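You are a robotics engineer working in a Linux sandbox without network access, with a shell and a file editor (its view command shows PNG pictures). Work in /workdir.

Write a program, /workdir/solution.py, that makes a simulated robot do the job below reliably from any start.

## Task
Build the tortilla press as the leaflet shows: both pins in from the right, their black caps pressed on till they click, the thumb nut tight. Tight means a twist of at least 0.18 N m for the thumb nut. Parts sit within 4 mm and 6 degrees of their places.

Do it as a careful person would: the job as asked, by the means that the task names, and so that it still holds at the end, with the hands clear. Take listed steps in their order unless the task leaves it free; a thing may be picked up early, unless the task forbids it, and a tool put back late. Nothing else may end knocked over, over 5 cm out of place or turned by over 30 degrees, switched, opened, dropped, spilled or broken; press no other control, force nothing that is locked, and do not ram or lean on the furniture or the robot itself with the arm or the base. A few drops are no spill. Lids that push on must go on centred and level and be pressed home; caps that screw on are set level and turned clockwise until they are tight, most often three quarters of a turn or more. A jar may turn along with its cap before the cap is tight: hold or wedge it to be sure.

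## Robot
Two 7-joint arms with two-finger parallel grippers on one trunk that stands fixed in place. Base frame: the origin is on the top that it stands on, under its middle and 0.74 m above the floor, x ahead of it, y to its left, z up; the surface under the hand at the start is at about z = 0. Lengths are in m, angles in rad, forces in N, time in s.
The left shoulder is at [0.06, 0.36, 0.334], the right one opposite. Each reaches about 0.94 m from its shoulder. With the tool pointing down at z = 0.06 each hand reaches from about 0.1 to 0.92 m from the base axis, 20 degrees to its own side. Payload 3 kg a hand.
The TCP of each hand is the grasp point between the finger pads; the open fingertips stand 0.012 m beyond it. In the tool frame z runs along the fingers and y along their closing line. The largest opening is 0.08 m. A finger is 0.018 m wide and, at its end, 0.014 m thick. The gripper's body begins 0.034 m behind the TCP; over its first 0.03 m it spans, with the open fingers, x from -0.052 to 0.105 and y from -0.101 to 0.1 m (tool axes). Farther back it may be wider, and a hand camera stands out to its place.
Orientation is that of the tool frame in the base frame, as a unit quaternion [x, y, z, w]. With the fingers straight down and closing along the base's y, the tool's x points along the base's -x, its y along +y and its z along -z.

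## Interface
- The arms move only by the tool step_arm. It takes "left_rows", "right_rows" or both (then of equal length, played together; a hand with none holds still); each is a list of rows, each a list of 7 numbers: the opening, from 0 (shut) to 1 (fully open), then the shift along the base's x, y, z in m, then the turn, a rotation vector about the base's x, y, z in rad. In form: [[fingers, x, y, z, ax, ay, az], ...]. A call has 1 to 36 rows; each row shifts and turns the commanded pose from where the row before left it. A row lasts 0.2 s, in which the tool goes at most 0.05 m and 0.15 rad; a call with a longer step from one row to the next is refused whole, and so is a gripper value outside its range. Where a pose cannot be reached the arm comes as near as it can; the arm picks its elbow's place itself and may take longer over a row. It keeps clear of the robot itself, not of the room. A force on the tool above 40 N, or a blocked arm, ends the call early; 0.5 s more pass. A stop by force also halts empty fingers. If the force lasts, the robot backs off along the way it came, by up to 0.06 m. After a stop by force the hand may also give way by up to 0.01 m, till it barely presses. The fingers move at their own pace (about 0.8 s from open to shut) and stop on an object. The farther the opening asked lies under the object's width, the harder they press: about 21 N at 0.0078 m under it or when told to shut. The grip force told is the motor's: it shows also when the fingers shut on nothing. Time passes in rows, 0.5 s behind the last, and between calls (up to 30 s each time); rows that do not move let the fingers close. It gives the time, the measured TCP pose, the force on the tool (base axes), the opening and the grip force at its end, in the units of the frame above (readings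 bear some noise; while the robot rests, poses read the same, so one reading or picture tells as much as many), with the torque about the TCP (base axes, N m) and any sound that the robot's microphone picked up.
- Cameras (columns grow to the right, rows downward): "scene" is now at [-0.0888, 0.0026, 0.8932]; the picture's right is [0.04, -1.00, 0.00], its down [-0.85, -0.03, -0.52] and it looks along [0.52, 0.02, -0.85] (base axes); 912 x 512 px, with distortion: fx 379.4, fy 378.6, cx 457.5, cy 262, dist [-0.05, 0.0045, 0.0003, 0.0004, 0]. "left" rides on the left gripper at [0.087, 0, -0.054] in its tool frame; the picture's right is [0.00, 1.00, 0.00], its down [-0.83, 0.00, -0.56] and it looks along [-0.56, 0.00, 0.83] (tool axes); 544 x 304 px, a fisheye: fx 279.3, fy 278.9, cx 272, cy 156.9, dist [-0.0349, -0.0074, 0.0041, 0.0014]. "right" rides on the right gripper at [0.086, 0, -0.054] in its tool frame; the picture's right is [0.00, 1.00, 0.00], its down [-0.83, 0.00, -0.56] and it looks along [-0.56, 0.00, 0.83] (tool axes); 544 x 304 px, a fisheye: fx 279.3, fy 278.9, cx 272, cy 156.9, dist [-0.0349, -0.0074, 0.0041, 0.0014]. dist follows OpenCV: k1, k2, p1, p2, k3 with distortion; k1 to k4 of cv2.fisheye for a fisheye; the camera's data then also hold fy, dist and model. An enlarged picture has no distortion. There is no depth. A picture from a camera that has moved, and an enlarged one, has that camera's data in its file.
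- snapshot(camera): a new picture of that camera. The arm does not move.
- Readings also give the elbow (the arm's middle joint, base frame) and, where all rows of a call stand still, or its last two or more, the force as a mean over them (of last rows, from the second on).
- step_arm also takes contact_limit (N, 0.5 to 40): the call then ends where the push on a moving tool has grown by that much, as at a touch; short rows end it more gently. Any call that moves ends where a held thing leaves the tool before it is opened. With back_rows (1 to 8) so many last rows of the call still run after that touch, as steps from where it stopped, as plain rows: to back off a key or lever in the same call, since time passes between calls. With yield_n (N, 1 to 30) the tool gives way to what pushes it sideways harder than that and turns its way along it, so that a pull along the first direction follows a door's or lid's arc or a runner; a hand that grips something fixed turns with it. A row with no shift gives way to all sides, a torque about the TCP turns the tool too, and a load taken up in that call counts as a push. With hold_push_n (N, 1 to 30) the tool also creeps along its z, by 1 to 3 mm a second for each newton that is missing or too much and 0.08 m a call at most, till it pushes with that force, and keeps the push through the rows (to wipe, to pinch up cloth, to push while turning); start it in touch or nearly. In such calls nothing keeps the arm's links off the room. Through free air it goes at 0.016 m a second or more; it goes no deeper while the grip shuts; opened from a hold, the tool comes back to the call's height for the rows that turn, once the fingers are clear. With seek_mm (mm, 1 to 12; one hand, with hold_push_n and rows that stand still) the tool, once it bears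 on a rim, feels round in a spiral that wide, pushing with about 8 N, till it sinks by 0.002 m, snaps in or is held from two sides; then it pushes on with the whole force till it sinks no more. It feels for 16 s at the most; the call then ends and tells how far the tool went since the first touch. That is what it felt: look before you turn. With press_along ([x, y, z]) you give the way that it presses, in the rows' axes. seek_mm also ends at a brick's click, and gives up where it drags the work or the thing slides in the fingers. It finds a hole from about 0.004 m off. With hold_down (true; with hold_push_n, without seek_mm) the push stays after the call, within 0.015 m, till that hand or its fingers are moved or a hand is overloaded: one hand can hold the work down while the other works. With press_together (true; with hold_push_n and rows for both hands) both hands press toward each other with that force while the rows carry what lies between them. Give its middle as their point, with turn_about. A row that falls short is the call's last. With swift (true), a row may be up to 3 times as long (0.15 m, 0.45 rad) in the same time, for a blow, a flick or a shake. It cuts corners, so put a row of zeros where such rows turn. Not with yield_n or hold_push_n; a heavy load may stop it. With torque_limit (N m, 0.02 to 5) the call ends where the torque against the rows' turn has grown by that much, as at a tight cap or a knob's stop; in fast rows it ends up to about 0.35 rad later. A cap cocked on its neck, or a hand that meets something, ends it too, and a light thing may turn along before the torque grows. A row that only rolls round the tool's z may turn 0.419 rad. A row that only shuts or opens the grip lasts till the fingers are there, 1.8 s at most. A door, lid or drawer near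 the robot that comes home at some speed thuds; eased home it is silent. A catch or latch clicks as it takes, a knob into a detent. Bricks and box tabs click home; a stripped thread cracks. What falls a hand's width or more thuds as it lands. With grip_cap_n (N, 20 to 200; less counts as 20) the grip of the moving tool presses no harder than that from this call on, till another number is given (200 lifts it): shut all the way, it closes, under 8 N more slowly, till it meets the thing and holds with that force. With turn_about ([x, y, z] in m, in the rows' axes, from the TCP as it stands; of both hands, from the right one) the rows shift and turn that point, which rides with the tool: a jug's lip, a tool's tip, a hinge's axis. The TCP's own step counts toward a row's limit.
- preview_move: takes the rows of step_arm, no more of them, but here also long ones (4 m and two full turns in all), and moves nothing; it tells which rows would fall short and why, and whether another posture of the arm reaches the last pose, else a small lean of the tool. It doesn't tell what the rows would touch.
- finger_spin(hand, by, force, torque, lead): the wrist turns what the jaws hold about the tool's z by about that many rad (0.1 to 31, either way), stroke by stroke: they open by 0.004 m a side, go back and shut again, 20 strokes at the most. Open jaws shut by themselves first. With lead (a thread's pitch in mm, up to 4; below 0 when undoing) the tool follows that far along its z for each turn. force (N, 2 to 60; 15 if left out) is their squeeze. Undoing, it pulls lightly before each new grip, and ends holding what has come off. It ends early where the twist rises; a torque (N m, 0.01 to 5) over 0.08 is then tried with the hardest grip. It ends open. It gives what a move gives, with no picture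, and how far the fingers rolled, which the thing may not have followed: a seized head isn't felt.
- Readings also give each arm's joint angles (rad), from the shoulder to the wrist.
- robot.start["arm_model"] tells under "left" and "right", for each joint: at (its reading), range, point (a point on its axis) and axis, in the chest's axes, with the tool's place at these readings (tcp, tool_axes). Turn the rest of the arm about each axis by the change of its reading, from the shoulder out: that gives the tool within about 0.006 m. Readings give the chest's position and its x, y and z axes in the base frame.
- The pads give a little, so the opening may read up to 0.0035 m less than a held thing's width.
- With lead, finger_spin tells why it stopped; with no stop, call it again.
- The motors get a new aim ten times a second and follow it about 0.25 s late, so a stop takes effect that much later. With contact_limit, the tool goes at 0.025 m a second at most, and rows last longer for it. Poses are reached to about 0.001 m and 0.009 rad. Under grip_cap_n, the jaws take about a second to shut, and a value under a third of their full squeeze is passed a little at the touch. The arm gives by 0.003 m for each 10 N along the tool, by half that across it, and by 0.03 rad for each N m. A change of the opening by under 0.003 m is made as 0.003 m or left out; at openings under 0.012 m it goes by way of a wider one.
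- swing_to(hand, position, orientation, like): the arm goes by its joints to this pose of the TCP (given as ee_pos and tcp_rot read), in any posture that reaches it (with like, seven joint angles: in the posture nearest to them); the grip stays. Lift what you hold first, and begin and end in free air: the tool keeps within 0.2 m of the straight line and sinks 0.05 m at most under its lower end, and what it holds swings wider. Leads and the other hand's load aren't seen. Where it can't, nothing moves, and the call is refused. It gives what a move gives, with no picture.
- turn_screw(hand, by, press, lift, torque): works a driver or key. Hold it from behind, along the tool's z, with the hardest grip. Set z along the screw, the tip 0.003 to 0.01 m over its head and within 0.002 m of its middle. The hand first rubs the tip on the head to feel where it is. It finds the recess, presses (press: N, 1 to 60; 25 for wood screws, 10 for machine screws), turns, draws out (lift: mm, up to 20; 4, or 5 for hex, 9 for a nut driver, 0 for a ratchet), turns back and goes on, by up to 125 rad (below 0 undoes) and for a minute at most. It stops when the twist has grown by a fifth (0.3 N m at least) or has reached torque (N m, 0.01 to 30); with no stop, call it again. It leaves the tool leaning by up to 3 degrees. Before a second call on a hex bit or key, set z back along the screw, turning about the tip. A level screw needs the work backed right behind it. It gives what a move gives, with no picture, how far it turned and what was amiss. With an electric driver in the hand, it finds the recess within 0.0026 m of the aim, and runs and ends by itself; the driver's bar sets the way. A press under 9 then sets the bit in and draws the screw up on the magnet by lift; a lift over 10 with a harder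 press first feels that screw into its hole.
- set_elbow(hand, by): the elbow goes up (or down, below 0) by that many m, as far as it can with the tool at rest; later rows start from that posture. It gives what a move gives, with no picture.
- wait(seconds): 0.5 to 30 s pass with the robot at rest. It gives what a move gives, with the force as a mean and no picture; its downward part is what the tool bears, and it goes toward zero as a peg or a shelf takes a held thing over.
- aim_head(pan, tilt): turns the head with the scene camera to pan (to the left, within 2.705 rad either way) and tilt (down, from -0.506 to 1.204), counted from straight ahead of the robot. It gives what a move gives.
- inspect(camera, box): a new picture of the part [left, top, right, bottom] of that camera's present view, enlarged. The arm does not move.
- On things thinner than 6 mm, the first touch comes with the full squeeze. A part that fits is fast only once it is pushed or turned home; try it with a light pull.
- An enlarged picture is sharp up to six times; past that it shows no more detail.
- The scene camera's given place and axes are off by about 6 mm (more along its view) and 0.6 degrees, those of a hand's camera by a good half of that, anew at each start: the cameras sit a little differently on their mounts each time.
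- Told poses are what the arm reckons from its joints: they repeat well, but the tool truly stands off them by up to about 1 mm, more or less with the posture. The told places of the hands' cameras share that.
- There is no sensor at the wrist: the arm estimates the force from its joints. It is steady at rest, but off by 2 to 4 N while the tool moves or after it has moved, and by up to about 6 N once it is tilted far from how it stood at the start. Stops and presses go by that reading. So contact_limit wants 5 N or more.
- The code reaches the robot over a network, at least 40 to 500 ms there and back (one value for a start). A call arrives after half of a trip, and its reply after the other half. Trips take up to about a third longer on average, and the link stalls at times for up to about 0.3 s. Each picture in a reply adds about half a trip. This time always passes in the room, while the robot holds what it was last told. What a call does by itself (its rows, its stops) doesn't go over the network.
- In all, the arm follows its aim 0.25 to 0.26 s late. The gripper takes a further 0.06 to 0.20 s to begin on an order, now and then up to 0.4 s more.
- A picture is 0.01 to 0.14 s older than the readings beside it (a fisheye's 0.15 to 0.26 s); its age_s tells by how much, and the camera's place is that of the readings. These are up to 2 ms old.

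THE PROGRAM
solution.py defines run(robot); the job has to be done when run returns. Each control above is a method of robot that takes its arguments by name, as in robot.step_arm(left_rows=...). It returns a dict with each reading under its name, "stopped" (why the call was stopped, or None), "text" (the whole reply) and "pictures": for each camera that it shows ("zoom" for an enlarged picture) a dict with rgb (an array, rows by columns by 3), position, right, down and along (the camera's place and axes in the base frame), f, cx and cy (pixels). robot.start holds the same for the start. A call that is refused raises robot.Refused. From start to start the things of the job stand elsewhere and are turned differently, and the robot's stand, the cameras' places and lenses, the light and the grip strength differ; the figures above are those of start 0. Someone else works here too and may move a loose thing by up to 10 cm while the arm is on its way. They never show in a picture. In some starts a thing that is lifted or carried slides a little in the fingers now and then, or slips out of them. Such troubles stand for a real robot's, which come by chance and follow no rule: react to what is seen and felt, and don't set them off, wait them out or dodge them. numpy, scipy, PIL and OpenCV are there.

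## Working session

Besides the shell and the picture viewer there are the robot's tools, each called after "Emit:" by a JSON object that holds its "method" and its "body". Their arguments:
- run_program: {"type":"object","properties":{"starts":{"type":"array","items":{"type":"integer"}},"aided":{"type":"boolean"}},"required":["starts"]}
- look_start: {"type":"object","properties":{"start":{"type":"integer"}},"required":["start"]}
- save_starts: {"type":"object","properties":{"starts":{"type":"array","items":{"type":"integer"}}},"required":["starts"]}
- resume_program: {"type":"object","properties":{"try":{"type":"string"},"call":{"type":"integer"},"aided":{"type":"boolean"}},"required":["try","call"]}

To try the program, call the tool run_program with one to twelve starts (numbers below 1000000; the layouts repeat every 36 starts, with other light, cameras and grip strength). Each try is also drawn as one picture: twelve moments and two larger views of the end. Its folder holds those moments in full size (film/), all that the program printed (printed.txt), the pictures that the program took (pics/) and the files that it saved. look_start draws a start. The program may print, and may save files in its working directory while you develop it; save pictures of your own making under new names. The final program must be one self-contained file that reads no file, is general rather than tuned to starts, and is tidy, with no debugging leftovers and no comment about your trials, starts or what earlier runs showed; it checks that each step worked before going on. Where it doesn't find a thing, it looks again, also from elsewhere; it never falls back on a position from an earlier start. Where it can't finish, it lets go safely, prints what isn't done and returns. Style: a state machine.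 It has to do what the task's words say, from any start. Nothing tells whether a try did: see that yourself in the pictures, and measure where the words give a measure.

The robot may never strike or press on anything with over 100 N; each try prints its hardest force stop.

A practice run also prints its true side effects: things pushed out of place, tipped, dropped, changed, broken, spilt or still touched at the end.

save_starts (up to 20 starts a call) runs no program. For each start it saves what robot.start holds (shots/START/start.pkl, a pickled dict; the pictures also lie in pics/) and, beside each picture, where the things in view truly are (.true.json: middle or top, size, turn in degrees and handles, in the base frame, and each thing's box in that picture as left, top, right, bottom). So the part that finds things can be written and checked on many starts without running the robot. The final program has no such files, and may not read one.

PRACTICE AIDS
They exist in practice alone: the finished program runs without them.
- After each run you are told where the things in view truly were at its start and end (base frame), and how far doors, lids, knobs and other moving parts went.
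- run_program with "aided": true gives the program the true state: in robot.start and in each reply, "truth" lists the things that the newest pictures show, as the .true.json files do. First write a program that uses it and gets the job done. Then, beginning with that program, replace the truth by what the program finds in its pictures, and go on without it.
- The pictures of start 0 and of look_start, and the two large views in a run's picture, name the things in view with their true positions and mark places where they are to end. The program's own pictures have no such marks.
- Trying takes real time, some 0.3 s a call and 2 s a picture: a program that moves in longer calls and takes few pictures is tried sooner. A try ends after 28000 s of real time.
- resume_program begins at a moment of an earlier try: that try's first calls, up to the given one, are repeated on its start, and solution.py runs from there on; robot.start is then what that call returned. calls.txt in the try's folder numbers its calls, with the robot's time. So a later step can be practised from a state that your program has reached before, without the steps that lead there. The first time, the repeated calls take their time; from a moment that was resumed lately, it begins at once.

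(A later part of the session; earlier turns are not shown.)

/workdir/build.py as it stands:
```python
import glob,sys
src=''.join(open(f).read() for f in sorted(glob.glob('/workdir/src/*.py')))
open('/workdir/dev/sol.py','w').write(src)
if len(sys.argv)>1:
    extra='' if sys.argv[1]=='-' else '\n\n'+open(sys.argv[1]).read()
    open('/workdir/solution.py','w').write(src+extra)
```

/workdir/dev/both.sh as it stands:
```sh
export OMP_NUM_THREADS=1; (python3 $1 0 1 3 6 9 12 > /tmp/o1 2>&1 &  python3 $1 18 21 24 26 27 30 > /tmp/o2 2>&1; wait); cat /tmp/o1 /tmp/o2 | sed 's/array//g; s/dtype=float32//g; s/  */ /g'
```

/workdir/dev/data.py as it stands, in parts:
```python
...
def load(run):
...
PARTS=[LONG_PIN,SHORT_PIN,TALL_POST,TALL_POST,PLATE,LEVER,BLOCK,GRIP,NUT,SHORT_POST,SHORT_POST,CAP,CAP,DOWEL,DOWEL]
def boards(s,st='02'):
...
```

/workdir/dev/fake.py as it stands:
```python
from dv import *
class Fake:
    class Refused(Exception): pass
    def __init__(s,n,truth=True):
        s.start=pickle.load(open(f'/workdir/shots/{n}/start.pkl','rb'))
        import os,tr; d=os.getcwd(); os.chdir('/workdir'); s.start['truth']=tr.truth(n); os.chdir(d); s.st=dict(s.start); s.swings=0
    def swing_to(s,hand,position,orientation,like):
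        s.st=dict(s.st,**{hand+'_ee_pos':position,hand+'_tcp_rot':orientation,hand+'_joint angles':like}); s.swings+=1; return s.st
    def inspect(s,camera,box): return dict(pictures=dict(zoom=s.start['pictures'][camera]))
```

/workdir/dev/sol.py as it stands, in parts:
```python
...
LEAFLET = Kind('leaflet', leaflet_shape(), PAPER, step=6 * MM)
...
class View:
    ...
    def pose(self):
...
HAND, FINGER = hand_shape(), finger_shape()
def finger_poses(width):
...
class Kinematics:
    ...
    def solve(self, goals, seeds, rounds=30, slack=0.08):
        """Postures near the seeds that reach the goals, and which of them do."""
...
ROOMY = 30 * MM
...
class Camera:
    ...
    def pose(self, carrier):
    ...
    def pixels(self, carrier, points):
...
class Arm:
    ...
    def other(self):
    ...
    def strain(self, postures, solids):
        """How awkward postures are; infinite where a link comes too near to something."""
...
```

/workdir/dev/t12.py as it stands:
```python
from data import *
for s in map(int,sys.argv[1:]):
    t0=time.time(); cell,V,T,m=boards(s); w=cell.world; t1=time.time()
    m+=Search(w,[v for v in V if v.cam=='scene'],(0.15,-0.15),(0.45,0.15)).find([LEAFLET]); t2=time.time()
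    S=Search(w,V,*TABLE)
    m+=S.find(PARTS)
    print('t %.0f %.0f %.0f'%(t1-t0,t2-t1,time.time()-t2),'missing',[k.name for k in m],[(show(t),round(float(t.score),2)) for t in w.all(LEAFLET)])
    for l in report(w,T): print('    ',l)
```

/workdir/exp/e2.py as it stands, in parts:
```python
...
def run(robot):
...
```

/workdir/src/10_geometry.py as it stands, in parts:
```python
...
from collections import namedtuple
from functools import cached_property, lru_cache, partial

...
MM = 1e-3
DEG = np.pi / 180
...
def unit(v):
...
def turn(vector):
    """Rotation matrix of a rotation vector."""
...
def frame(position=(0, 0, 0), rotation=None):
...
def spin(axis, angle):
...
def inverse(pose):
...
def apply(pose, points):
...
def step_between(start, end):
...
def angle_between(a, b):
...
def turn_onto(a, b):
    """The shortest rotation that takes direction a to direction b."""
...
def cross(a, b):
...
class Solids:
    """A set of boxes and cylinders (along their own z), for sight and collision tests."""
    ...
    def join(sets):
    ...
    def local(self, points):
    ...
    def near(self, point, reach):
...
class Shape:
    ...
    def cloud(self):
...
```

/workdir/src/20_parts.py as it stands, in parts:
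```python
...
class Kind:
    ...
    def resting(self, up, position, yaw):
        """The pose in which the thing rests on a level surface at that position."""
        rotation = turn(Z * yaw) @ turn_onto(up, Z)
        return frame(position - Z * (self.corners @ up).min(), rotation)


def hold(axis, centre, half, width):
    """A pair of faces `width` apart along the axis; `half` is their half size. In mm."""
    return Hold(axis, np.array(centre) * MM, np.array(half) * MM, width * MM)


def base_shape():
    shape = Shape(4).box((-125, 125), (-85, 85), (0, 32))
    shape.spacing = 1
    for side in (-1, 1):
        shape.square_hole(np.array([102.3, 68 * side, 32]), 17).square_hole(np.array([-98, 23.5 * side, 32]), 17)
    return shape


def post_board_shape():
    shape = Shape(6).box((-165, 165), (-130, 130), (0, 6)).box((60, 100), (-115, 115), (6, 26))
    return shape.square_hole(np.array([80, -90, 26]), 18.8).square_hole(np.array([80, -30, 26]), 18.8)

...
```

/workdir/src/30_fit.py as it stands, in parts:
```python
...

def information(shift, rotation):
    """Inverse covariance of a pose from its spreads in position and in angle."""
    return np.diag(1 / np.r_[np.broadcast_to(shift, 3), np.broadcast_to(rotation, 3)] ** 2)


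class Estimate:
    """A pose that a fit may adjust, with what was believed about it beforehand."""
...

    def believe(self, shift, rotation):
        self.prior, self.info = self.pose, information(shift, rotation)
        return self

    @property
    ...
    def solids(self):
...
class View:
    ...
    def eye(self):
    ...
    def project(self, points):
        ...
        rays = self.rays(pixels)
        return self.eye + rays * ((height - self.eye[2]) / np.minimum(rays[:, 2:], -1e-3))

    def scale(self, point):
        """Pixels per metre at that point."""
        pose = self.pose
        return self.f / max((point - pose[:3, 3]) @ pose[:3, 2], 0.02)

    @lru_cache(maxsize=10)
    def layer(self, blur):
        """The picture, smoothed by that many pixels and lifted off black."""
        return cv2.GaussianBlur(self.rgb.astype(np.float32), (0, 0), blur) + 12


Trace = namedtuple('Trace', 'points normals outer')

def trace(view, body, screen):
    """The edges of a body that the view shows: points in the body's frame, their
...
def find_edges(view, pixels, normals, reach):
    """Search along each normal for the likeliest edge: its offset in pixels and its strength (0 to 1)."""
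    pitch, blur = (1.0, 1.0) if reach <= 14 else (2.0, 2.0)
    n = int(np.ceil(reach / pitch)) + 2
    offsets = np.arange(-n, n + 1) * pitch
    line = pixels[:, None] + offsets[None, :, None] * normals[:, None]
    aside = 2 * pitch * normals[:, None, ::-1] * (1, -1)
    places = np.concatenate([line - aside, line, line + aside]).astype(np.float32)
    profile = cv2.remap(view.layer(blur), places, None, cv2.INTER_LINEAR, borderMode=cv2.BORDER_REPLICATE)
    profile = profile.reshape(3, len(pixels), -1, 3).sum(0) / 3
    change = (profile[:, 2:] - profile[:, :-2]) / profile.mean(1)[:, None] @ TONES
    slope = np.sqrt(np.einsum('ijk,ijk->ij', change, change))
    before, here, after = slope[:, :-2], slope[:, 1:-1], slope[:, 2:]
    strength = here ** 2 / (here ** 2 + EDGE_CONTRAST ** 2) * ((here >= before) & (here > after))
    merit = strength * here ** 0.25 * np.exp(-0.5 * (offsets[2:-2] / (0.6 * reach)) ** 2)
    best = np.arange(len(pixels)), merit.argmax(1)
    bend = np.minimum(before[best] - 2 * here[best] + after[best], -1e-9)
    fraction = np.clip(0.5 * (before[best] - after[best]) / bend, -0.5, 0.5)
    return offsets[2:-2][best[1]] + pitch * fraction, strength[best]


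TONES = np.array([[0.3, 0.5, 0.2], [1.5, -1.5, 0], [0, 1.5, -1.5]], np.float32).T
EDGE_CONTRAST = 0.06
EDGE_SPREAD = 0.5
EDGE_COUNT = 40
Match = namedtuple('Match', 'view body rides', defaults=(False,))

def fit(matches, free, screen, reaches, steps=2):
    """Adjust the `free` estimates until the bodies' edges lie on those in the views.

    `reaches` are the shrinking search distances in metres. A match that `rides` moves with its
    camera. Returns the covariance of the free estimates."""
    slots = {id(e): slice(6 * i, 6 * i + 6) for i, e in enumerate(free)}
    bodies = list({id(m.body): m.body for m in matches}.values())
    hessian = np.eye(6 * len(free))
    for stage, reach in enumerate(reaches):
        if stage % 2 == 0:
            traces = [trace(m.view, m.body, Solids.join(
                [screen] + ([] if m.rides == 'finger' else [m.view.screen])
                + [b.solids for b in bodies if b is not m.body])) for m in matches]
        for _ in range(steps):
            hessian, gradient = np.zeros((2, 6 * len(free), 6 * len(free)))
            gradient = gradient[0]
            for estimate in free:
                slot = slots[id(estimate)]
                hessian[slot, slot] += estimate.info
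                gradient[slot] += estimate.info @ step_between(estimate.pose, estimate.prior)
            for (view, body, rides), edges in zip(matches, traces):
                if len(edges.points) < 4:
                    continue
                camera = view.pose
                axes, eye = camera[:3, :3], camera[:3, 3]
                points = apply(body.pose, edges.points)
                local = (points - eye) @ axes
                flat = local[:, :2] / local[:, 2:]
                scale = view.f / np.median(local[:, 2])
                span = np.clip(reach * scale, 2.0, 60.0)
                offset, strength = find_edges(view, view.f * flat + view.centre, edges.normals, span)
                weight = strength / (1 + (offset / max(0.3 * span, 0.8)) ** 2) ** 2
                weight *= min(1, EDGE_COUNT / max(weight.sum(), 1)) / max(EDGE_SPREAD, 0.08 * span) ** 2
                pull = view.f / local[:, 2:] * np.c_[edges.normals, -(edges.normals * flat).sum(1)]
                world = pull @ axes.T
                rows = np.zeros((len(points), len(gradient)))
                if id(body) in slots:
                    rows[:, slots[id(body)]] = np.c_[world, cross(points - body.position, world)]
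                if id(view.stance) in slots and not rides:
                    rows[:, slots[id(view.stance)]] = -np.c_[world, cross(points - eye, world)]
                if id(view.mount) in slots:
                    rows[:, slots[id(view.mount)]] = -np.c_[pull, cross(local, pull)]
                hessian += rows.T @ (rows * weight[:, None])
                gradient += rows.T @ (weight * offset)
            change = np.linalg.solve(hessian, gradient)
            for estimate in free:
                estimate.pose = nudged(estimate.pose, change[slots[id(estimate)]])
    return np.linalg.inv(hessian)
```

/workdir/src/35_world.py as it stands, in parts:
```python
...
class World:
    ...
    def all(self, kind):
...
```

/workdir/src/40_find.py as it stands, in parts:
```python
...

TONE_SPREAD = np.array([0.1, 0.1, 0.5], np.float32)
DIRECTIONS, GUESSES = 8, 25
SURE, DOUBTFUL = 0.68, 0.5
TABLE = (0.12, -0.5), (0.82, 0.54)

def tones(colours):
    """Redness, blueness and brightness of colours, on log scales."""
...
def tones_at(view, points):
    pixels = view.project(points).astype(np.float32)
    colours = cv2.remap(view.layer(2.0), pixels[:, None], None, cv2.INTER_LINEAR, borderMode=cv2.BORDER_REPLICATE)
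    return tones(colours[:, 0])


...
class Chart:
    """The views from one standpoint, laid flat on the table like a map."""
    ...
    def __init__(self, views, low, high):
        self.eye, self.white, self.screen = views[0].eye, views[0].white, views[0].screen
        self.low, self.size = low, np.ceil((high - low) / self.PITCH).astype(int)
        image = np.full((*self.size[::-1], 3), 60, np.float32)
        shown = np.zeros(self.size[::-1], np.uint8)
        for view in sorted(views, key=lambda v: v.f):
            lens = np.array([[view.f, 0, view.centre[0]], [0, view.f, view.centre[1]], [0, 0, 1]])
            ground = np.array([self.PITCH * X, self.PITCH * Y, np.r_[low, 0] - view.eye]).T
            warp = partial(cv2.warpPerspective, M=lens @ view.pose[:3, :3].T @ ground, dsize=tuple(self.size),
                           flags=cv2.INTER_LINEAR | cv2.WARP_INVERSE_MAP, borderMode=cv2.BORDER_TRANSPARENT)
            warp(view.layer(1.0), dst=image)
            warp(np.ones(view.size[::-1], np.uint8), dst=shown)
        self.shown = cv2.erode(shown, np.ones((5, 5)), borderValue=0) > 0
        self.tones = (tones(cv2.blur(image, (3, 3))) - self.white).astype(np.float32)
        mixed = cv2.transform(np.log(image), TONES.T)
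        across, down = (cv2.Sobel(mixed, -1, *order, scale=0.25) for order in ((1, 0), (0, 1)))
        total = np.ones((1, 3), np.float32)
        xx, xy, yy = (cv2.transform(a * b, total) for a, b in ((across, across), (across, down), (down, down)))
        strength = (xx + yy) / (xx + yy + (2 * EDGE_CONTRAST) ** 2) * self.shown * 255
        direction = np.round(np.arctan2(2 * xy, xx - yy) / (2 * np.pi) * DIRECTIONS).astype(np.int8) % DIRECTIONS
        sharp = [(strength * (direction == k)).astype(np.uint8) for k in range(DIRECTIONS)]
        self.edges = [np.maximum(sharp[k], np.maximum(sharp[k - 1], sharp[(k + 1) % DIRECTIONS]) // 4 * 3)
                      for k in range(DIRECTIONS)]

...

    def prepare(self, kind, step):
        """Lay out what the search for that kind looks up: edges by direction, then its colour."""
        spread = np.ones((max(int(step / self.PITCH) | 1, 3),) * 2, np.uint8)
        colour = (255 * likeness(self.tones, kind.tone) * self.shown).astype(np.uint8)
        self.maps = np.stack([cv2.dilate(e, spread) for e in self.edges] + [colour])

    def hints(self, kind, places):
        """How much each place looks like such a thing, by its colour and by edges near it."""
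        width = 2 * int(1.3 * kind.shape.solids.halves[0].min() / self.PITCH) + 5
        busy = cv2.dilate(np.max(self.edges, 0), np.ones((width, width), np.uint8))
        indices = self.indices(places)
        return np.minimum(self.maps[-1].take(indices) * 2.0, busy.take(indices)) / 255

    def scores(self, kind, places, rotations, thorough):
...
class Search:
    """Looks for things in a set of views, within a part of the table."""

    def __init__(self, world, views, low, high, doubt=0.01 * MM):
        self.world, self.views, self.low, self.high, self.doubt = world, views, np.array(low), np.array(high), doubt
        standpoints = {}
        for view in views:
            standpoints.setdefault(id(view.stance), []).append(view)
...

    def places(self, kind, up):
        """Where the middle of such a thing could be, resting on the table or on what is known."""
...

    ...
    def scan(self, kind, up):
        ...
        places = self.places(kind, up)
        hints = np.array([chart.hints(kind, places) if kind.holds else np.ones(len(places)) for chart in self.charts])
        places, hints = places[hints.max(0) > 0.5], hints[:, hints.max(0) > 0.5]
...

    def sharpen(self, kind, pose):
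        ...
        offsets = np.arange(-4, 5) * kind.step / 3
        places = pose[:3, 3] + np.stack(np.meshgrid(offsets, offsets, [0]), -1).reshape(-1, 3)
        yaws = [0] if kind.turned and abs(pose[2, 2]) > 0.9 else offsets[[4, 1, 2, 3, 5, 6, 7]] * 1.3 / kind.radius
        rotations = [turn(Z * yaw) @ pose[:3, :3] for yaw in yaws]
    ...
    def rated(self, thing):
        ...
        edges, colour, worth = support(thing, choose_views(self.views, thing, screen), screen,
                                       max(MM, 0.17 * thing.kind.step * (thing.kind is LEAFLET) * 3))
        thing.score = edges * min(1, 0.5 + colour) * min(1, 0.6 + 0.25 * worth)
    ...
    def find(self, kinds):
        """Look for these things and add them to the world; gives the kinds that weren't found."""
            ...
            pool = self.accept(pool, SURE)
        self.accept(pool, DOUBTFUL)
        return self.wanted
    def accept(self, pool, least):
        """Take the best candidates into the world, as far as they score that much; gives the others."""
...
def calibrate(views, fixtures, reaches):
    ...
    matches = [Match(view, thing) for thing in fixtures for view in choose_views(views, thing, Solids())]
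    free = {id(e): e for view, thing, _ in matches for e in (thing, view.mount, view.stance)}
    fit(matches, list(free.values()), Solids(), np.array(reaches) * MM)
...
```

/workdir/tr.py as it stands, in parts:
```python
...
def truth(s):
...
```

View /workdir/v/a.png

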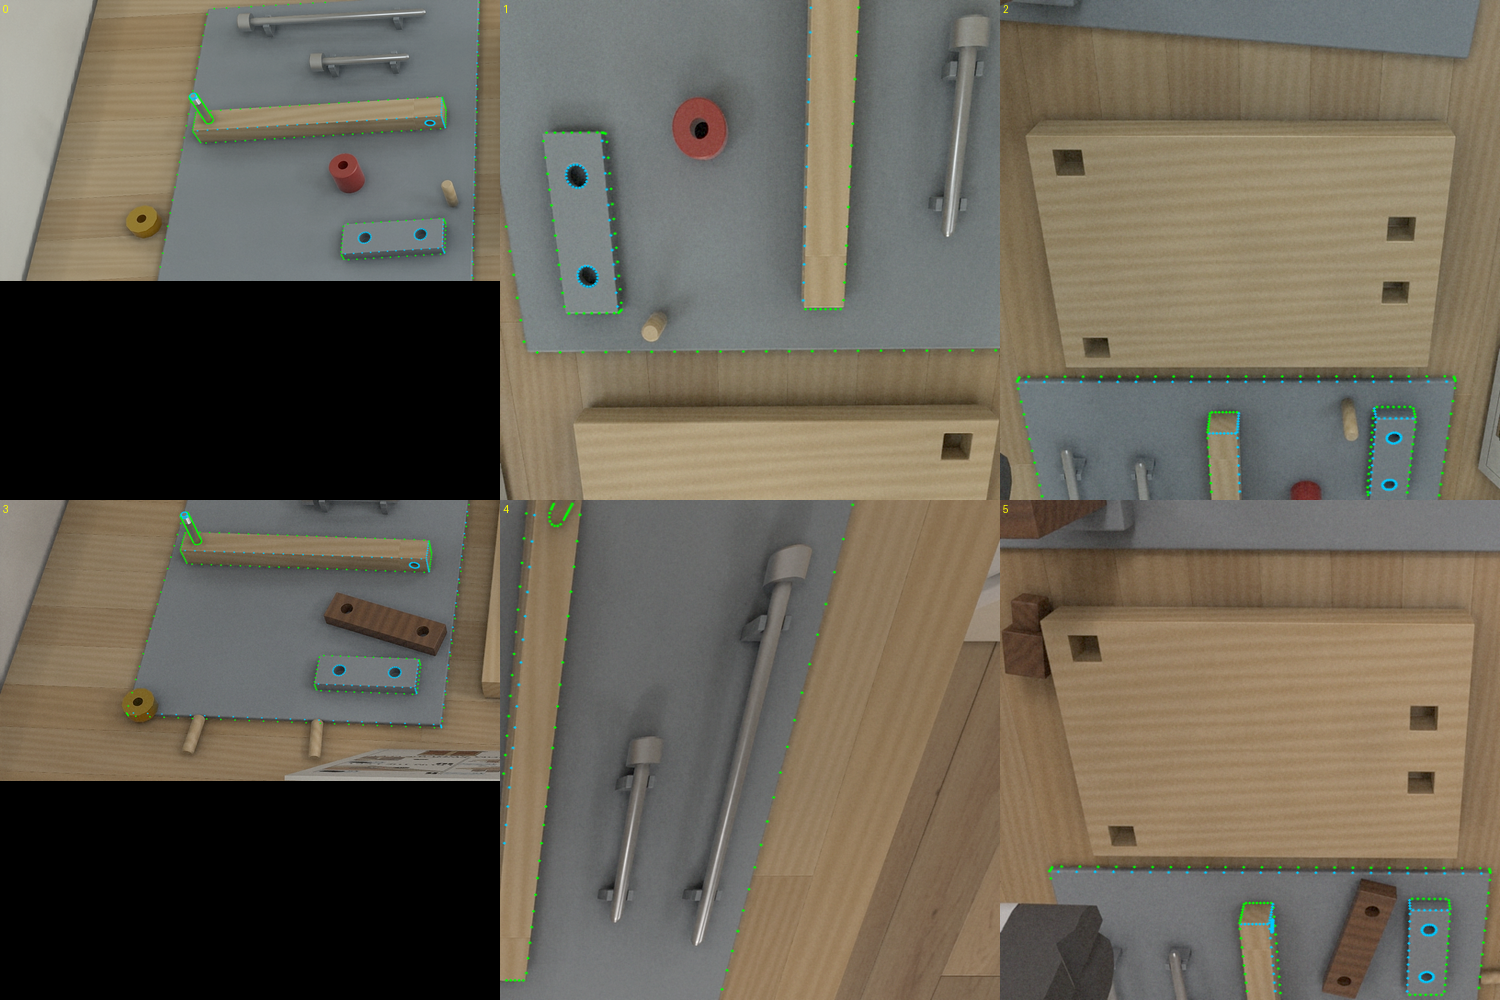

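```bash
cd /workdir && python3 - <<'E'
p='src/40_find.py'; s=open(p).read()
s=s.replace('''        places = pose[:3, 3] + np.stack(np.meshgrid(offsets, offsets, [0]), -1).reshape(-1, 3)
''','''        lowest = apply(pose, kind.corners)[:, 2].min()
        lifts = [k * 6 * MM for k in (0, -1, -2, 1) if k == 0 or kind.holds and lowest + k * 6 * MM > -MM]
        places = pose[:3, 3] + np.stack(np.meshgrid(offsets, offsets, lifts), -1).reshape(-1, 3)
''')
s=s.replace("self.accept(pool, DOUBTFUL)","self.accept(pool, DOUBTFUL if kinds[0].holds else 0.4)")
s=s.replace("max(MM, 0.17 * thing.kind.step * (thing.kind is LEAFLET) * 3))","max(MM, 0.009 * thing.kind.radius))")
open(p,'w').write(s)
E
python3 build.py; cd dev; sh both.sh t12.py; cat > t14.py <<'E'
from data import *
import cProfile,pstats
def f():
    cell,V,T,m=boards(3); w=cell.world
    Search(w,V,*TABLE).find(PARTS)
cProfile.run('f()','/tmp/prof'); pstats.Stats('/tmp/prof').sort_stats('cumtime').print_stats(28)
E
OMP_NUM_THREADS=1 python3 t14.py | cut -c1-130 | tail -32
```

```text
0 [0.88, 0.79, 0.75, 0.76, 0.74] t 16 1 38 missing [] [((([352.49, -16.56, 0. ]), ([0. , 0. , 0.78])), 0.83)]
 cap 0.79 at [ 715. -198. 12.] d=[-0.1 -1. -0.1] tilt 2/22
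1 [0.9, 0.79, 0.75, 0.76, 0.73] t 18 1 49 missing [] [((([294.24, 17.27, -0. ]), ([ 0. , -0. , -0.27])), 0.81)]
 red grip 0.83 at [205. 275. 15.] d=[1.4 3. 0.1] tilt 2/0
 thumb nut 0.93 at [342. 400. 13.] d=[2.5 1.8 0.9] tilt 0/0
3 [0.88, 0.78, 0.75, 0.74, 0.72] t 15 1 45 missing [] [((([293.86, 23.5 , 0. ]), ([ 0. , -0. , 0.16])), 0.79)]
6 [0.88, 0.78, 0.75, 0.75, 0.73] t 17 1 41 missing ['dowel'] [((([298.68, 24.17, 0. ]), ([-0. , 0. , 0.05])), 0.87)]
9 [0.87, 0.78, 0.75, 0.74, 0.74] t 15 0 36 missing [] [((([296.22, 25.06, 0. ]), ([-0., -0., 1.])), 0.79)]
12 [0.89, 0.78, 0.76, 0.77, 0.74] t 14 0 46 missing ['dowel'] [((([296.17, 25.66, 0. ]), ([-0. , -0. , 0.98])), 0.78)]
18 [0.93, 0.79, 0.74, 0.75, 0.73] t 17 0 40 missing [] [((([346.44, 23.7 , 0. ]), ([ 0. , 0. , -0.44])), 0.85)]
21 [0.87, 0.77, 0.76, 0.75, 0.76] t 18 1 46 missing [] [((([294.82, 28.53, 0. ]), ([ 0. , 0. , -1.17])), 0.84)]
 cap 0.66 at [ 569. -243. 28.] d=[-46.9 -65.1 13.5] tilt 85/0
24 [0.86, 0.77, 0.73, 0.75, 0.75] t 16 1 51 missing ['dowel'] [((([302.86, 30.51, 0. ]), ([-0. , 0. , 1.03])), 0.85)]
 cap 0.80 at [ 656. -368. 9.] d=[ 1.3 -2.4 -2.5] tilt 162/21
 long pin 0.67 at [630. 300. 25.] d=[ 2. -0.3 2.7] tilt 91/90
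26 [0.92, 0.78, 0.76, 0.73, 0.71] t 20 0 39 missing [] [((([297.89, 65.02, 0. ]), ([ 0. , -0. , 1.24])), 0.78)]
27 [0.87, 0.79, 0.75, 0.76, 0.74] t 19 0 31 missing [] [((([296.45, 22.19, 0. ]), ([ 0. , -0. , -0.68])), 0.8)]
30 [0.93, 0.79, 0.76, 0.75, 0.74] t 14 0 48 missing [] [((([292.71, 22.84, 0. ]), ([-0. , 0. , -0.46])), 0.84)]

   ncalls  tottime  percall  cumtime  percall filename:lineno(function)
      2/1    0.000    0.000   62.966   62.966 {built-in method builtins.exec}
        1    0.000    0.000   62.966   62.966 <string>:1(<module>)
        1    0.001    0.001   62.966   62.966 /workdir/dev/t14.py:3(f)
        2    0.000    0.000   53.008   26.504 /workdir/dev/sol.py:954(find)
       13    0.003    0.000   45.192    3.476 /workdir/dev/sol.py:941(candidates)
       16    0.002    0.000   41.115    2.570 /workdir/dev/sol.py:835(guesses)
 8637/138    0.008    0.000   38.081    0.276 {built-in method builtins.sorted}
     3131    0.003    0.000   36.283    0.012 /workdir/dev/sol.py:839(<genexpr>)
     3140    0.325    0.000   36.280    0.012 /workdir/dev/sol.py:864(scan)
     1881    0.248    0.000   32.877    0.017 /workdir/dev/sol.py:857(scores)
     4831    7.545    0.002   32.581    0.007 /workdir/dev/sol.py:780(scores)
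        1    0.000    0.000   20.977   20.977 /workdir/dev/data.py:78(boards)
      160    0.008    0.000   16.119    0.101 /workdir/dev/sol.py:901(settle)
      322    0.630    0.002   13.217    0.041 /workdir/dev/sol.py:600(fit)
   123749    7.690    0.000   13.045    0.000 /workdir/dev/sol.py:303(outline)
     8383    1.966    0.000   10.675    0.001 /workdir/dev/sol.py:572(find_edges)
     3049    1.238    0.000    9.585    0.003 /workdir/dev/sol.py:545(layer)
       15    0.001    0.000    7.815    0.521 /workdir/dev/sol.py:963(accept)
     3049    7.280    0.002    7.280    0.002 {GaussianBlur}
        1    0.001    0.001    7.096    7.096 /workdir/dev/data.py:64(surveyed)
        5    0.001    0.000    6.259    1.252 /workdir/dev/sol.py:995(sight_base)
       22    0.000    0.000    6.117    0.278 /workdir/dev/sol.py:926(polished)
      208    0.005    0.000    5.627    0.027 /workdir/dev/sol.py:914(rated)
      208    0.044    0.000    5.157    0.025 /workdir/dev/sol.py:709(support)
   649637    4.209    0.000    4.209    0.000 {method 'reduce' of 'numpy.ufunc' objects}
    14367    2.005    0.000    3.880    0.000 /workdir/dev/sol.py:124(hide)
     1881    0.061    0.000    2.884    0.002 /workdir/dev/sol.py:849(seen_from)
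      120    0.114    0.001    2.661    0.022 /workdir/dev/sol.py:767(prepare)
```

```bash
cd /workdir && python3 - <<'E'
p='src/30_fit.py'; s=open(p).read()
i=s.index("    @lru_cache(maxsize=10)"); j=s.index("Trace = namedtuple")
s=s[:i]+'''    def colours(self, pixels, blur):
        """The picture at these pixels (a 2-D array of them), smoothed and lifted off black."""
        low = np.clip(pixels.min((0, 1)) - 3 * blur, 0, self.size - 2).astype(int)
        high = np.clip(pixels.max((0, 1)) + 3 * blur + 2, low + 2, self.size).astype(int)
        patch = self.rgb[low[1]:high[1], low[0]:high[0]].astype(np.float32)
        patch = cv2.GaussianBlur(patch, (4 * blur + 1,) * 2, blur)
        return cv2.remap(patch, (pixels - low).astype(np.float32), None, cv2.INTER_LINEAR,
                         borderMode=cv2.BORDER_REPLICATE) + BLACK_LEVEL


'''+s[j:]
s=s.replace("pitch, blur = (1.0, 1.0) if reach <= 14 else (2.0, 2.0)","pitch = 1 if reach <= 14 else 2")
s=s.replace('''    places = np.concatenate([line - aside, line, line + aside]).astype(np.float32)
    profile = cv2.remap(view.layer(blur), places, None, cv2.INTER_LINEAR, borderMode=cv2.BORDER_REPLICATE)
''','''    profile = view.colours(np.concatenate([line - aside, line, line + aside]), pitch)
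''')
s=s.replace("EDGE_CONTRAST = 0.06\n","BLACK_LEVEL = 12\nEDGE_CONTRAST = 0.06\n")
open(p,'w').write(s)
p='src/40_find.py'; s=open(p).read()
s=s.replace('''    pixels = view.project(points).astype(np.float32)
    colours = cv2.remap(view.layer(2.0), pixels[:, None], None, cv2.INTER_LINEAR, borderMode=cv2.BORDER_REPLICATE)
    return tones(colours[:, 0])''','''    return tones(view.colours(view.project(points)[:, None], 2)[:, 0])''')
s=s.replace("warp(view.layer(1.0), dst=image)","warp(cv2.GaussianBlur(view.rgb.astype(np.float32), (5, 5), 1) + BLACK_LEVEL, dst=image)")
s=s.replace('''    def prepare(self, kind, step):''','''    def unexplained(self, things):
        """The part of the chart that is shown and isn't taken up by these things."""
        mask = self.shown.astype(np.uint8)
        for thing in things:
            for hull in thing.shape.hulls:
                cells = np.round(self.cells(apply(thing.pose, hull))).astype(np.int32)
                cv2.fillConvexPoly(mask, cv2.convexHull(cells), 0)
        return mask

    def prepare(self, kind, step):''')
s=s.replace('''    def hints(self, kind, places):
        """How much each place looks like such a thing, by its colour and by edges near it."""
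        width = 2 * int(1.3 * kind.shape.solids.halves[0].min() / self.PITCH) + 5
        busy = cv2.dilate(np.max(self.edges, 0), np.ones((width, width), np.uint8))
        indices = self.indices(places)
        return np.minimum(self.maps[-1].take(indices) * 2.0, busy.take(indices)) / 255
''','''    def hints(self, kind, places, things):
        """How much each place looks like such a thing, by its colour and by edges near it."""
        width = 2 * int(1.3 * kind.shape.solids.halves[0].min() / self.PITCH) + 5
        free = self.unexplained([thing for thing in things if thing.kind.holds])
        busy = cv2.dilate(np.max(self.edges, 0) * free, np.ones((width, width), np.uint8))
        indices = self.indices(places)
        return np.minimum(self.maps[-1].take(indices) * 2.0, busy.take(indices)) * free.take(indices) / 255
''')
s=s.replace("hints = np.array([chart.hints(kind, places) if kind.holds else np.ones(len(places)) for chart in self.charts])","hints = np.array([chart.hints(kind, places, self.world.things) if kind.holds else np.ones(len(places))\n                          for chart in self.charts])")
s=s.replace("TONE_SPREAD = np.array([0.1, 0.1, 0.5], np.float32)","TONE_SPREAD = np.array([0.085, 0.085, 0.45], np.float32)")
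open(p,'w').write(s)
p='src/10_geometry.py'; s=open(p).read()
s=s.replace("from functools import cached_property, lru_cache, partial","from functools import cached_property, partial")
open(p,'w').write(s)
E
python3 build.py; cd dev; sh both.sh t12.py | cut -c1-110
```

```text
0 [0.88, 0.79, 0.76, 0.76, 0.75] t 11 1 25 missing [] [((([352.49, -16.56, 0. ]), ([0. , 0. , 0.78])), 0.83)]
 cap 0.79 at [ 715. -198. 12.] d=[-0. -1. -0.2] tilt 2/22
1 [0.9, 0.79, 0.75, 0.76, 0.74] t 10 1 28 missing [] [((([294.22, 17.27, -0. ]), ([ 0. , -0. , -0.28])), 0.81)
 red grip 0.77 at [205. 275. 15.] d=[1.4 3. 0.1] tilt 2/0
 thumb nut 0.93 at [342. 400. 13.] d=[2.4 1.9 0.9] tilt 0/0
3 [0.88, 0.78, 0.76, 0.74, 0.72] t 10 1 28 missing [] [((([293.86, 23.5 , 0. ]), ([ 0. , -0. , 0.17])), 0.79)]
6 [0.88, 0.78, 0.75, 0.75, 0.74] t 10 0 27 missing [] [((([298.68, 24.16, 0. ]), ([-0. , -0. , 0.05])), 0.87)]
 dowel 0.60 at [209. 264. 19.] d=[-0.7 -0. 0.8] tilt 2/0
9 [0.87, 0.78, 0.75, 0.74, 0.74] t 10 1 28 missing [] [((([296.22, 25.06, 0. ]), ([-0., -0., 1.])), 0.79)]
12 [0.9, 0.78, 0.76, 0.77, 0.75] t 10 1 28 missing ['dowel'] [((([296.16, 25.65, 0. ]), ([-0. , -0. , 0.98])),
18 [0.93, 0.79, 0.74, 0.75, 0.73] t 11 1 27 missing [] [((([346.46, 23.69, 0. ]), ([ 0. , 0. , -0.45])), 0.85)
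21 [0.87, 0.77, 0.76, 0.75, 0.77] t 11 0 29 missing [] [((([294.82, 28.52, 0. ]), ([ 0. , 0. , -1.17])), 0.84)
 thumb nut 0.76 at [321. 389. 11.] d=[-1.1 1.1 0.1] tilt 17/25
24 [0.86, 0.77, 0.73, 0.75, 0.75] t 11 1 29 missing ['dowel'] [((([302.85, 30.51, 0. ]), ([-0. , 0. , 1.03])),
 cap 0.80 at [ 656. -368. 10.] d=[ 1.2 -2.3 -2.4] tilt 162/21
26 [0.92, 0.78, 0.76, 0.73, 0.71] t 11 1 27 missing [] [((([297.89, 65.03, 0. ]), ([ 0. , -0. , 1.24])), 0.78)
27 [0.87, 0.79, 0.75, 0.76, 0.74] t 10 0 24 missing [] [((([296.45, 22.19, 0. ]), ([ 0. , -0. , -0.68])), 0.8)
30 [0.94, 0.79, 0.76, 0.75, 0.75] t 11 0 29 missing [] [((([292.71, 22.84, 0. ]), ([-0. , 0. , -0.46])), 0.84)
```

```bash
cd /workdir
head -5 runs/010_start1/calls.txt; tail -3 runs/010_start1/calls.txt; python3 - <<'E'
import pickle
s=pickle.load(open('/workdir/shots/0/start.pkl','rb'))
print(s['arm_model']['left']['range'])
E
sed -n 1,40p exp/e1.py
```

```text
1 1.4 s swing_to
2 3.6 s swing_to
3 3.7 s inspect
4 4.0 s inspect
5 4.3 s inspect
77 53.0 s inspect
78 53.2 s inspect
79 58.3 s swing_to
[[-2.86234, 2.86234], [-1.72788, 1.72788], [-2.86234, 2.86234], [0.10472, 3.03687], [-2.86234, 2.86234], [-0.57596, 3.12414], [-3.64774, 2.07694]]
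import sys,os,time,pickle; sys.path.insert(0,'/workdir/dev')
import xl
from xl import Rot, ori
np.set_printoptions(precision=3,suppress=True,linewidth=160)
def run(robot):
    x=xl.X(robot); S=int(os.getcwd().split('start')[-1]); t0=time.time(); h='right'
    K=Kinematics(robot.start['arm_model'][h],frame(robot.start['chest position'],np.array(robot.start['chest axes']).T))
    def T(): p,R=x.pose(h); return frame(p,R.as_matrix())
    def rows(r,**k):
        t=x.st['t']; x.st=robot.step_arm(right_rows=[[float(v) for v in q] for q in r],**k); return x.st['t']-t
    if S==2:
        c=robot.start['pictures']['scene']; P=np.array([0.42,-0.05,0.36]); v=unit(P-c['position']); r=unit(np.cross(v,Z)); d=np.cross(v,r)
        k=0
        for name,(a,b,cc) in dict(side=(np.cross(v,-r),v,-r),side2=(np.cross(-v,-r),-v,-r),back=(v,np.cross(-r,v),-r),cam=(-v,np.cross(-r,-v),-r),down=(np.cross(v,d),v,d)).items():
            R=np.array([a,b,cc]).T
            try: x.swing(h,P,Rot.from_matrix(R))
            except robot.Refused as e: print(name,e); continue
            x.zoom('scene',P-cc*0.1,0.5,f'{k:02d}_{name}'); x.zoom('scene',P-cc*0.04,0.3,f'{k:02d}_{name}z'); k+=1
        x.swing(h,[0.45,-0.2,0.25],ori(0))
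        x.save()
    if S==4:
        x.swing(h,[0.5,-0.2,0.25],ori(0)); want=frame([0.5,-0.2,0.25],ori(0).as_matrix())
        print('swing err',step_between(want,T())*[1e3,1e3,1e3,57.3,57.3,57.3],x.st['text'][:1500])
        def test(step,n=1,**k):
            nonlocal want
            step=np.array(step,float)*[1e-3,1e-3,1e-3,DEG,DEG,DEG]; a=T(); want=nudged(want,step)
            dt=rows([[1,*(step/n)]]*n,**k)
            u=np.array([1e3,1e3,1e3,57.3,57.3,57.3])
            print('cmd',step*u,'got',(step_between(a,T())*u).round(2),'err',(step_between(want,T())*u).round(2),'F',x.st[h+'_ft_force'],'dt %.1f'%dt)
        test([0]*6); test([0]*6,5)
        for ax in range(3):
            for s in (0.2,0.2,0.5,1,2,-0.2,-0.2,-0.5,-1,-2,20,-20):
                q=np.zeros(6); q[ax]=s; test(q)
        for ax in range(3,6):
            for s in (0.2,0.5,2,-0.2,-0.5,-2):
                q=np.zeros(6); q[ax]=s; test(q)
        test([0,0,-60,0,0,0],3); test([0,0,-10,0,0,0],4,contact_limit=6); test([0,0,70,0,0,0],3)
    if S==5:
        P=frame([0.5,-0.15,0.25],ori(0).as_matrix())
        for j3 in (0,0.7,-0.7):
```

```bash
cd /workdir && python3 - <<'E'
p='src/30_fit.py'; s=open(p).read()
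s=s.replace('''def information(shift, rotation):
    """Inverse covariance of a pose from its spreads in position and in angle."""
    return np.diag(1 / np.r_[np.broadcast_to(shift, 3), np.broadcast_to(rotation, 3)] ** 2)


''','')
s=s.replace('''    def believe(self, shift, rotation):
        self.prior, self.info = self.pose, information(shift, rotation)
        return self
''','''    def believe(self, shift, rotation, axes=np.eye(3)):
        """Take the present pose as known within these spreads along and about the axes."""
        scaled = np.kron(np.eye(2), axes) / np.r_[np.broadcast_to(shift, 3), np.broadcast_to(rotation, 3)]
        self.prior, self.info = self.pose, scaled @ scaled.T
        return self
''')
s=s.replace("EDGE_COUNT = 40\n","EDGE_COUNT = 20\nMODEL_SPREAD = 0.15 * MM\n")
s=s.replace("/ max(EDGE_SPREAD, 0.08 * span) ** 2","/ max(EDGE_SPREAD, 0.08 * span, MODEL_SPREAD * scale) ** 2")
s=s.replace('''            traces = [trace(m.view, m.body, Solids.join(
                [screen] + ([] if m.rides == 'finger' else [m.view.screen])
                + [b.solids for b in bodies if b is not m.body])) for m in matches]''','''            traces = [trace(view, body, Solids.join([screen, view.screen] + [b.solids for b in bodies if b is not body]))
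                      for view, body in matches]''')
s=s.replace("for (view, body, rides), edges in zip","for (view, body), edges in zip").replace(" in slots and not rides:"," in slots:")
s=s.replace("Match = namedtuple('Match', 'view body rides', defaults=(False,))","Match = namedtuple('Match', 'view body')")
s=s.replace('''`reaches` are the shrinking search distances in metres. A match that `rides` moves with its
    camera. Returns the covariance of the free estimates."""''','''`reaches` are the shrinking search distances in metres."""''').replace("    return np.linalg.inv(hessian)\n","").replace("    hessian = np.eye(6 * len(free))\n","")
s=s.replace('''            hessian, gradient = np.zeros((2, 6 * len(free), 6 * len(free)))
            gradient = gradient[0]
''','''            hessian, gradient = np.zeros((6 * len(free),) * 2), np.zeros(6 * len(free))
''')
open(p,'w').write(s)
p='src/40_find.py'; s=open(p).read()
s=s.replace("for view, thing, _ in matches for e","for view, thing in matches for e")
i=s.index("    def __init__(self, world, views, low, high, doubt"); j=s.index("    def places(")
s=s[:i]+'''    def __init__(self, world, views, low=TABLE[0], high=TABLE[1], doubt=LOCKED):
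        self.world, self.views, self.low, self.high, self.doubt = world, views, np.array(low), np.array(high), doubt

    @cached_property
    def charts(self):
        standpoints = {}
        for view in self.views:
            standpoints.setdefault(id(view.stance), []).append(view)
        return [Chart(group, self.low - 0.17, self.high + 0.17) for group in standpoints.values()]

'''+s[j:]
s=s.replace("TABLE = (0.12","LOCKED = 1e-5\nTABLE = (0.12")
open(p,'w').write(s)
p='src/20_parts.py'; s=open(p).read()
s=s.replace('''        return frame(position - Z * (self.corners @ up).min(), rotation)
''','''        return frame(position - Z * (self.corners @ up).min(), rotation)

    @cached_property
    def symmetries(self):
        spins = [spin(Z, angle * DEG) for angle in range(0, 360 if self.turned else 1, 15)]
        return np.array([twin @ each for twin in self.twins for each in spins])

    def matched(self, pose, near):
        """Of the poses in which the thing is the same as in this one, that which is nearest to another."""
        options = [pose @ twin for twin in self.twins]
        if self.turned:
            options = [frame(o[:3, 3], turn_onto(near[:3, 2], o[:3, 2]) @ near[:3, :3]) for o in options]
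        return min(options, key=lambda option: np.linalg.norm(step_between(option, near)[3:]))

    def misfit(self, pose, wanted):
        """How far such a thing is from where it is wanted: distance and angle."""
        step = step_between(pose, self.matched(wanted, pose))
        return np.linalg.norm(step[:3]), np.linalg.norm(step[3:])
''')
open(p,'w').write(s)
p='src/35_world.py'; s=open(p).read()
s+='''
    def level_under(self, thing):
        """The height of the level surface that is nearest under the thing."""
        corners = thing.corners
        bottom = corners[:, 2].min()
        foot = corners[corners[:, 2] < bottom + 2 * MM].mean(0)
        solids = Solids.join([other.solids for other in self.things if other is not thing])
        tops = solids.poses[:, 2, 3] + solids.halves[:, 2]
        under = (np.abs(solids.local(foot[None])[:, 0, :2]) < solids.halves[:, :2]).all(1)
        return tops[under & (solids.poses[:, 2, 2] > 0.99) & (tops < bottom + 3 * MM)].max(initial=0)

    def at_rest(self, thing):
        """The thing's pose set level on its surface, if it seems to rest flat; else None."""
        kind, pose = thing.kind, thing.pose
        level, up = self.level_under(thing), pose[2, :3]
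        if kind.turned and abs(up[2]) < 0.5:
            face, bottom = unit(up * (1, 1, 0)), -np.hypot(*kind.corners[:, :2].T).max()
        else:
            face = np.round(up)
            bottom = (kind.corners @ face).min()
        flat = face.any() and angle_between(face, up) < min(7 * DEG, 2.5 * MM / kind.radius)
        if flat and abs(pose[2, 3] + bottom - level) < 2.5 * MM:
            return frame((*pose[:2, 3], level - bottom), turn_onto(pose[:3, :3] @ face, Z) @ pose[:3, :3])
        return None
'''
open(p,'w').write(s)
E
cat > src/70_grasps.py <<'E'


# ---------------------------------------------------------------- planning how to take and to place

PAD_MIDDLE = 3.5 * MM
PAD_HALF = np.array([7.7, 7.2]) * MM
HOVER = 70 * MM
RISE = 35 * MM
Grasp = namedtuple('Grasp', 'tool width cost')
Site = namedtuple('Site', 'pose way run', defaults=(-Z, 22 * MM))
Visit = namedtuple('Visit', 'cost tool opening empty loaded')
Plan = namedtuple('Plan', 'cost arm grasp pick site place')


def backed(tool, distance):
    """The tool pose drawn back along the fingers."""
    return tool @ frame(-Z * distance)


def loaded_path(site):
    """The corners of a carried thing's way to the site, as shifts from it."""
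    return -site.way * site.run + Z * RISE, -site.way * site.run


@cache
def grasps_of(kind):
    """Every way to take such a thing: the tool's pose in its frame, its width there, and a demerit."""
    grasps = []
    signs = (1,) if kind.turned or len(kind.twins) > 1 else (1, -1)
    for hold, sign, pitch, depth in itertools.product(kind.holds, signs, range(0, 360, 10), range(0, 11, 2)):
        closing = sign * hold.axis
        approach = turn(closing * pitch * DEG) @ -Z
        tool = frame(hold.centre - (PAD_MIDDLE + depth * MM) * approach,
                     np.array([np.cross(closing, approach), closing, approach]).T)
        face = hold.centre + hold.half * list(itertools.product(np.linspace(-1, 1, 11), repeat=3))
        face = apply(inverse(tool), face)[:, ::2] - (0, PAD_MIDDLE)
        touch = face[(np.abs(face) <= PAD_HALF).all(1)]
        span = np.linalg.norm(np.ptp(touch, axis=0)) if len(touch) else 0
        if span > 6.5 * MM:
            grasps.append(Grasp(tool, hold.width, 2 * max(1 - span / (15 * MM), 0) + 0.06 * depth))
    tools, solids = np.array([grasp.tool for grasp in grasps]), kind.shape.solids
    fingers = np.array([grasp.tool @ finger_poses(grasp.width + 2 * MM) for grasp in grasps]).reshape(-1, 4, 4)
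    clear = (HAND.cloud.gaps(tools, solids, ROOMY) > 4 * MM) & (
        FINGER.cloud.gaps(fingers, solids, ROOMY).reshape(-1, 2).min(1) > 0.5 * MM)
    return [grasp for grasp, ok in zip(grasps, clear) if ok]


class Access:
    """How a hand can stand at a site, for each grasp (rows) and each equal turn of the thing (columns)."""

    def __init__(self, cell, thing, site, grasps):
        self.cell, self.thing, self.site, self.grasps, self.visits = cell, thing, site, grasps, {}
        self.tools = (site.pose @ thing.kind.symmetries)[None] @ np.array([g.tool for g in grasps])[:, None]
        tilts = np.arccos(np.clip(-self.tools[..., 2, 2], -1, 1))
        lowest = (self.tools[..., 2, :3] @ HAND_CORNERS.T).min(-1) + self.tools[..., 2, 3]
        self.hopes = np.where((tilts < 92 * DEG) & (lowest > 0.5 * MM),
                              0.7 * tilts ** 2 + 2 * np.abs(self.tools[..., 2, 1]), np.inf)

    def visit(self, arm, index):
        """The best way for this arm to stand there with that grasp, or None."""
        if (arm, index) not in self.visits:
            self.visits[arm, index] = self.work_out(arm, index)
        return self.visits[arm, index]

    def work_out(self, arm, index):
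        width, hopes = self.grasps[index].width, self.hopes[index]
        chosen = np.argsort(hopes)[:min(np.isfinite(hopes).sum(), 24)]
        tools, costs = self.tools[index, chosen], hopes[chosen]
        solids = Solids.join([self.cell.world.solids(self.thing), arm.model.column])
        high, low = loaded_path(self.site)
        shifts = [frame(shift) for shift in (low / 2, low, (low + high) / 2, high)]
        backs = [frame(-Z * HOVER * share) for share in (0, 0.2, 0.5, 1)]
        palm = least_gaps(HAND, [tools @ back for back in backs] + [shift @ tools for shift in shifts], solids)
        tools, costs = tools[palm > 4 * MM], (costs + 1.5 * (1 - palm / GOOD_GAP))[palm > 4 * MM]
        if not len(tools):
            return None
        margins = np.array([16, 10, 6]) * MM
        gaps = np.array([least_gaps(FINGER, [tools @ back @ finger for back in backs[:3]
                                             for finger in finger_poses(width + margin)], solids) for margin in margins])
        shut = least_gaps(FINGER, [shift @ tools @ finger for shift in shifts for finger in finger_poses(width)], solids)
        tight = np.where((gaps > 0.8 * MM) & (shut > 0.8 * MM), np.maximum(1 - gaps / (4 * MM), 0), np.inf)
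        tight += [[0], [0.2], [0.6]]
        costs, openings = costs + tight.min(0), width + margins[tight.argmin(0)]
        keep = np.isfinite(costs)
        if not keep.any():
            return None
        tools, costs, openings = tools[keep], costs[keep], openings[keep]
        postures, strains = arm.postures(tools, solids)
        ends = []
        for poses in (backed(tools, HOVER), frame(high) @ tools):
            end, reached = arm.model.solve(poses, postures, 8)
            strains = np.maximum(strains, np.where(reached, arm.strain(end, solids), np.inf))
            ends.append(end)
        best = (costs + strains).argmin()
        if np.isinf(strains[best]):
            return None
        return Visit(costs[best] + strains[best], tools[best], openings[best], ends[0][best], ends[1][best])


GOOD_GAP = 18 * MM
HAND_CORNERS = np.concatenate(HAND.hulls + [FINGER.hulls[0] * (1, 0, 1)])


def least_gaps(shape, paths, solids):
    """For each of several paths (columns) the least room round the shape at any of their poses (rows)."""
    paths = np.array(paths)
    return shape.cloud.gaps(paths.reshape(-1, 4, 4), solids, GOOD_GAP).reshape(paths.shape[:2]).min(0)


def plan_transfer(start, end, arms):
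    """The best grasp that serves at both sites, or None."""
    grasps = start.grasps
    hopes = [grasp.cost for grasp in grasps] + start.hopes.min(1) + end.hopes.min(1)
    best, tried = None, 0
    for index in np.argsort(hopes):
        if np.isinf(hopes[index]) or best and (tried > 10 or hopes[index] > best.cost - 0.5):
            break
        for arm in arms:
            pick = start.visit(arm, index)
            place = pick and end.visit(arm, index)
            if place:
                plan = Plan(grasps[index].cost + pick.cost + place.cost, arm, grasps[index], pick, end.site, place)
                best, tried = min(best or plan, plan, key=lambda p: p.cost), tried + 1
    return best
E
sed -i 's/from functools import cached_property, partial/from functools import cache, cached_property, partial/' src/10_geometry.py
python3 - <<'E'
import sys; sys.path.insert(0,'/workdir')
import os; os.chdir('/workdir'); import tr
for s in (0,3,12,1,22): print(s,[(t['name'],[int(v*1000) for v in t['centre']],t['yaw'],t['tilt']) for t in tr.truth(s) if t['tilt'] not in(0,) or t['name'] in('press lever','press plate','post board','pressure block')])
E
```

```text
0 [('short post', [763, -335, 13], -110.0, 90), ('short post', [671, -46, 13], -9.0, 90), ('press plate', [498, -276, 27], 176.0, 0), ('dowel', [356, 252, 5], 95.0, 90), ('dowel', [356, 360, 5], 85.0, 90), ('pressure block', [474, 205, 13], 73.0, 0), ('press lever', [550, 290, 38], -180.0, 0), ('long pin', [670, 288, 22], 83.0, 90), ('short pin', [615, 256, 22], 88.0, 90), ('pin cap', [715, -197, 12], -3.0, 22)]
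3 [('short post', [636, -338, 19], 108.0, 90), ('press plate', [427, -260, 27], -37.0, 0), ('pressure block', [435, 254, 13], 90.0, 0), ('press lever', [500, 290, 38], 180.0, 0), ('red grip', [306, 333, 13], -93.0, 90), ('long pin', [620, 288, 22], 79.0, 90), ('short pin', [565, 256, 22], 87.0, 90), ('thumb nut', [321, 378, 11], -179.0, 22), ('pin cap', [630, -82, 9], -175.0, 89)]
12 [('short post', [619, -89, 13], -154.0, 90), ('press plate', [406, -239, 27], 5.0, 0), ('pressure block', [434, 282, 13], 113.0, 0), ('press lever', [515, 153, 38], -98.0, 0), ('long pin', [620, 288, 22], 78.0, 90), ('short pin', [565, 256, 22], 88.0, 90)]
1 [('press plate', [425, -311, 27], 174.0, 0), ('pressure block', [397, 140, 12], -179.0, 22), ('press lever', [500, 290, 38], 180.0, 0), ('long pin', [620, 288, 22], 82.0, 90), ('short pin', [565, 256, 22], 88.0, 90), ('pin cap', [677, -235, 9], -93.0, 90), ('post board', [490, -247, 13], 92.0, 0)]
22 [('short post', [531, -86, 20], -78.0, 52), ('press plate', [422, -230, 27], 88.0, 0), ('pressure block', [435, 254, 13], 90.0, 0), ('press lever', [500, 290, 38], -180.0, 0), ('long pin', [620, 288, 22], 70.0, 90), ('short pin', [565, 256, 22], 85.0, 90)]
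```

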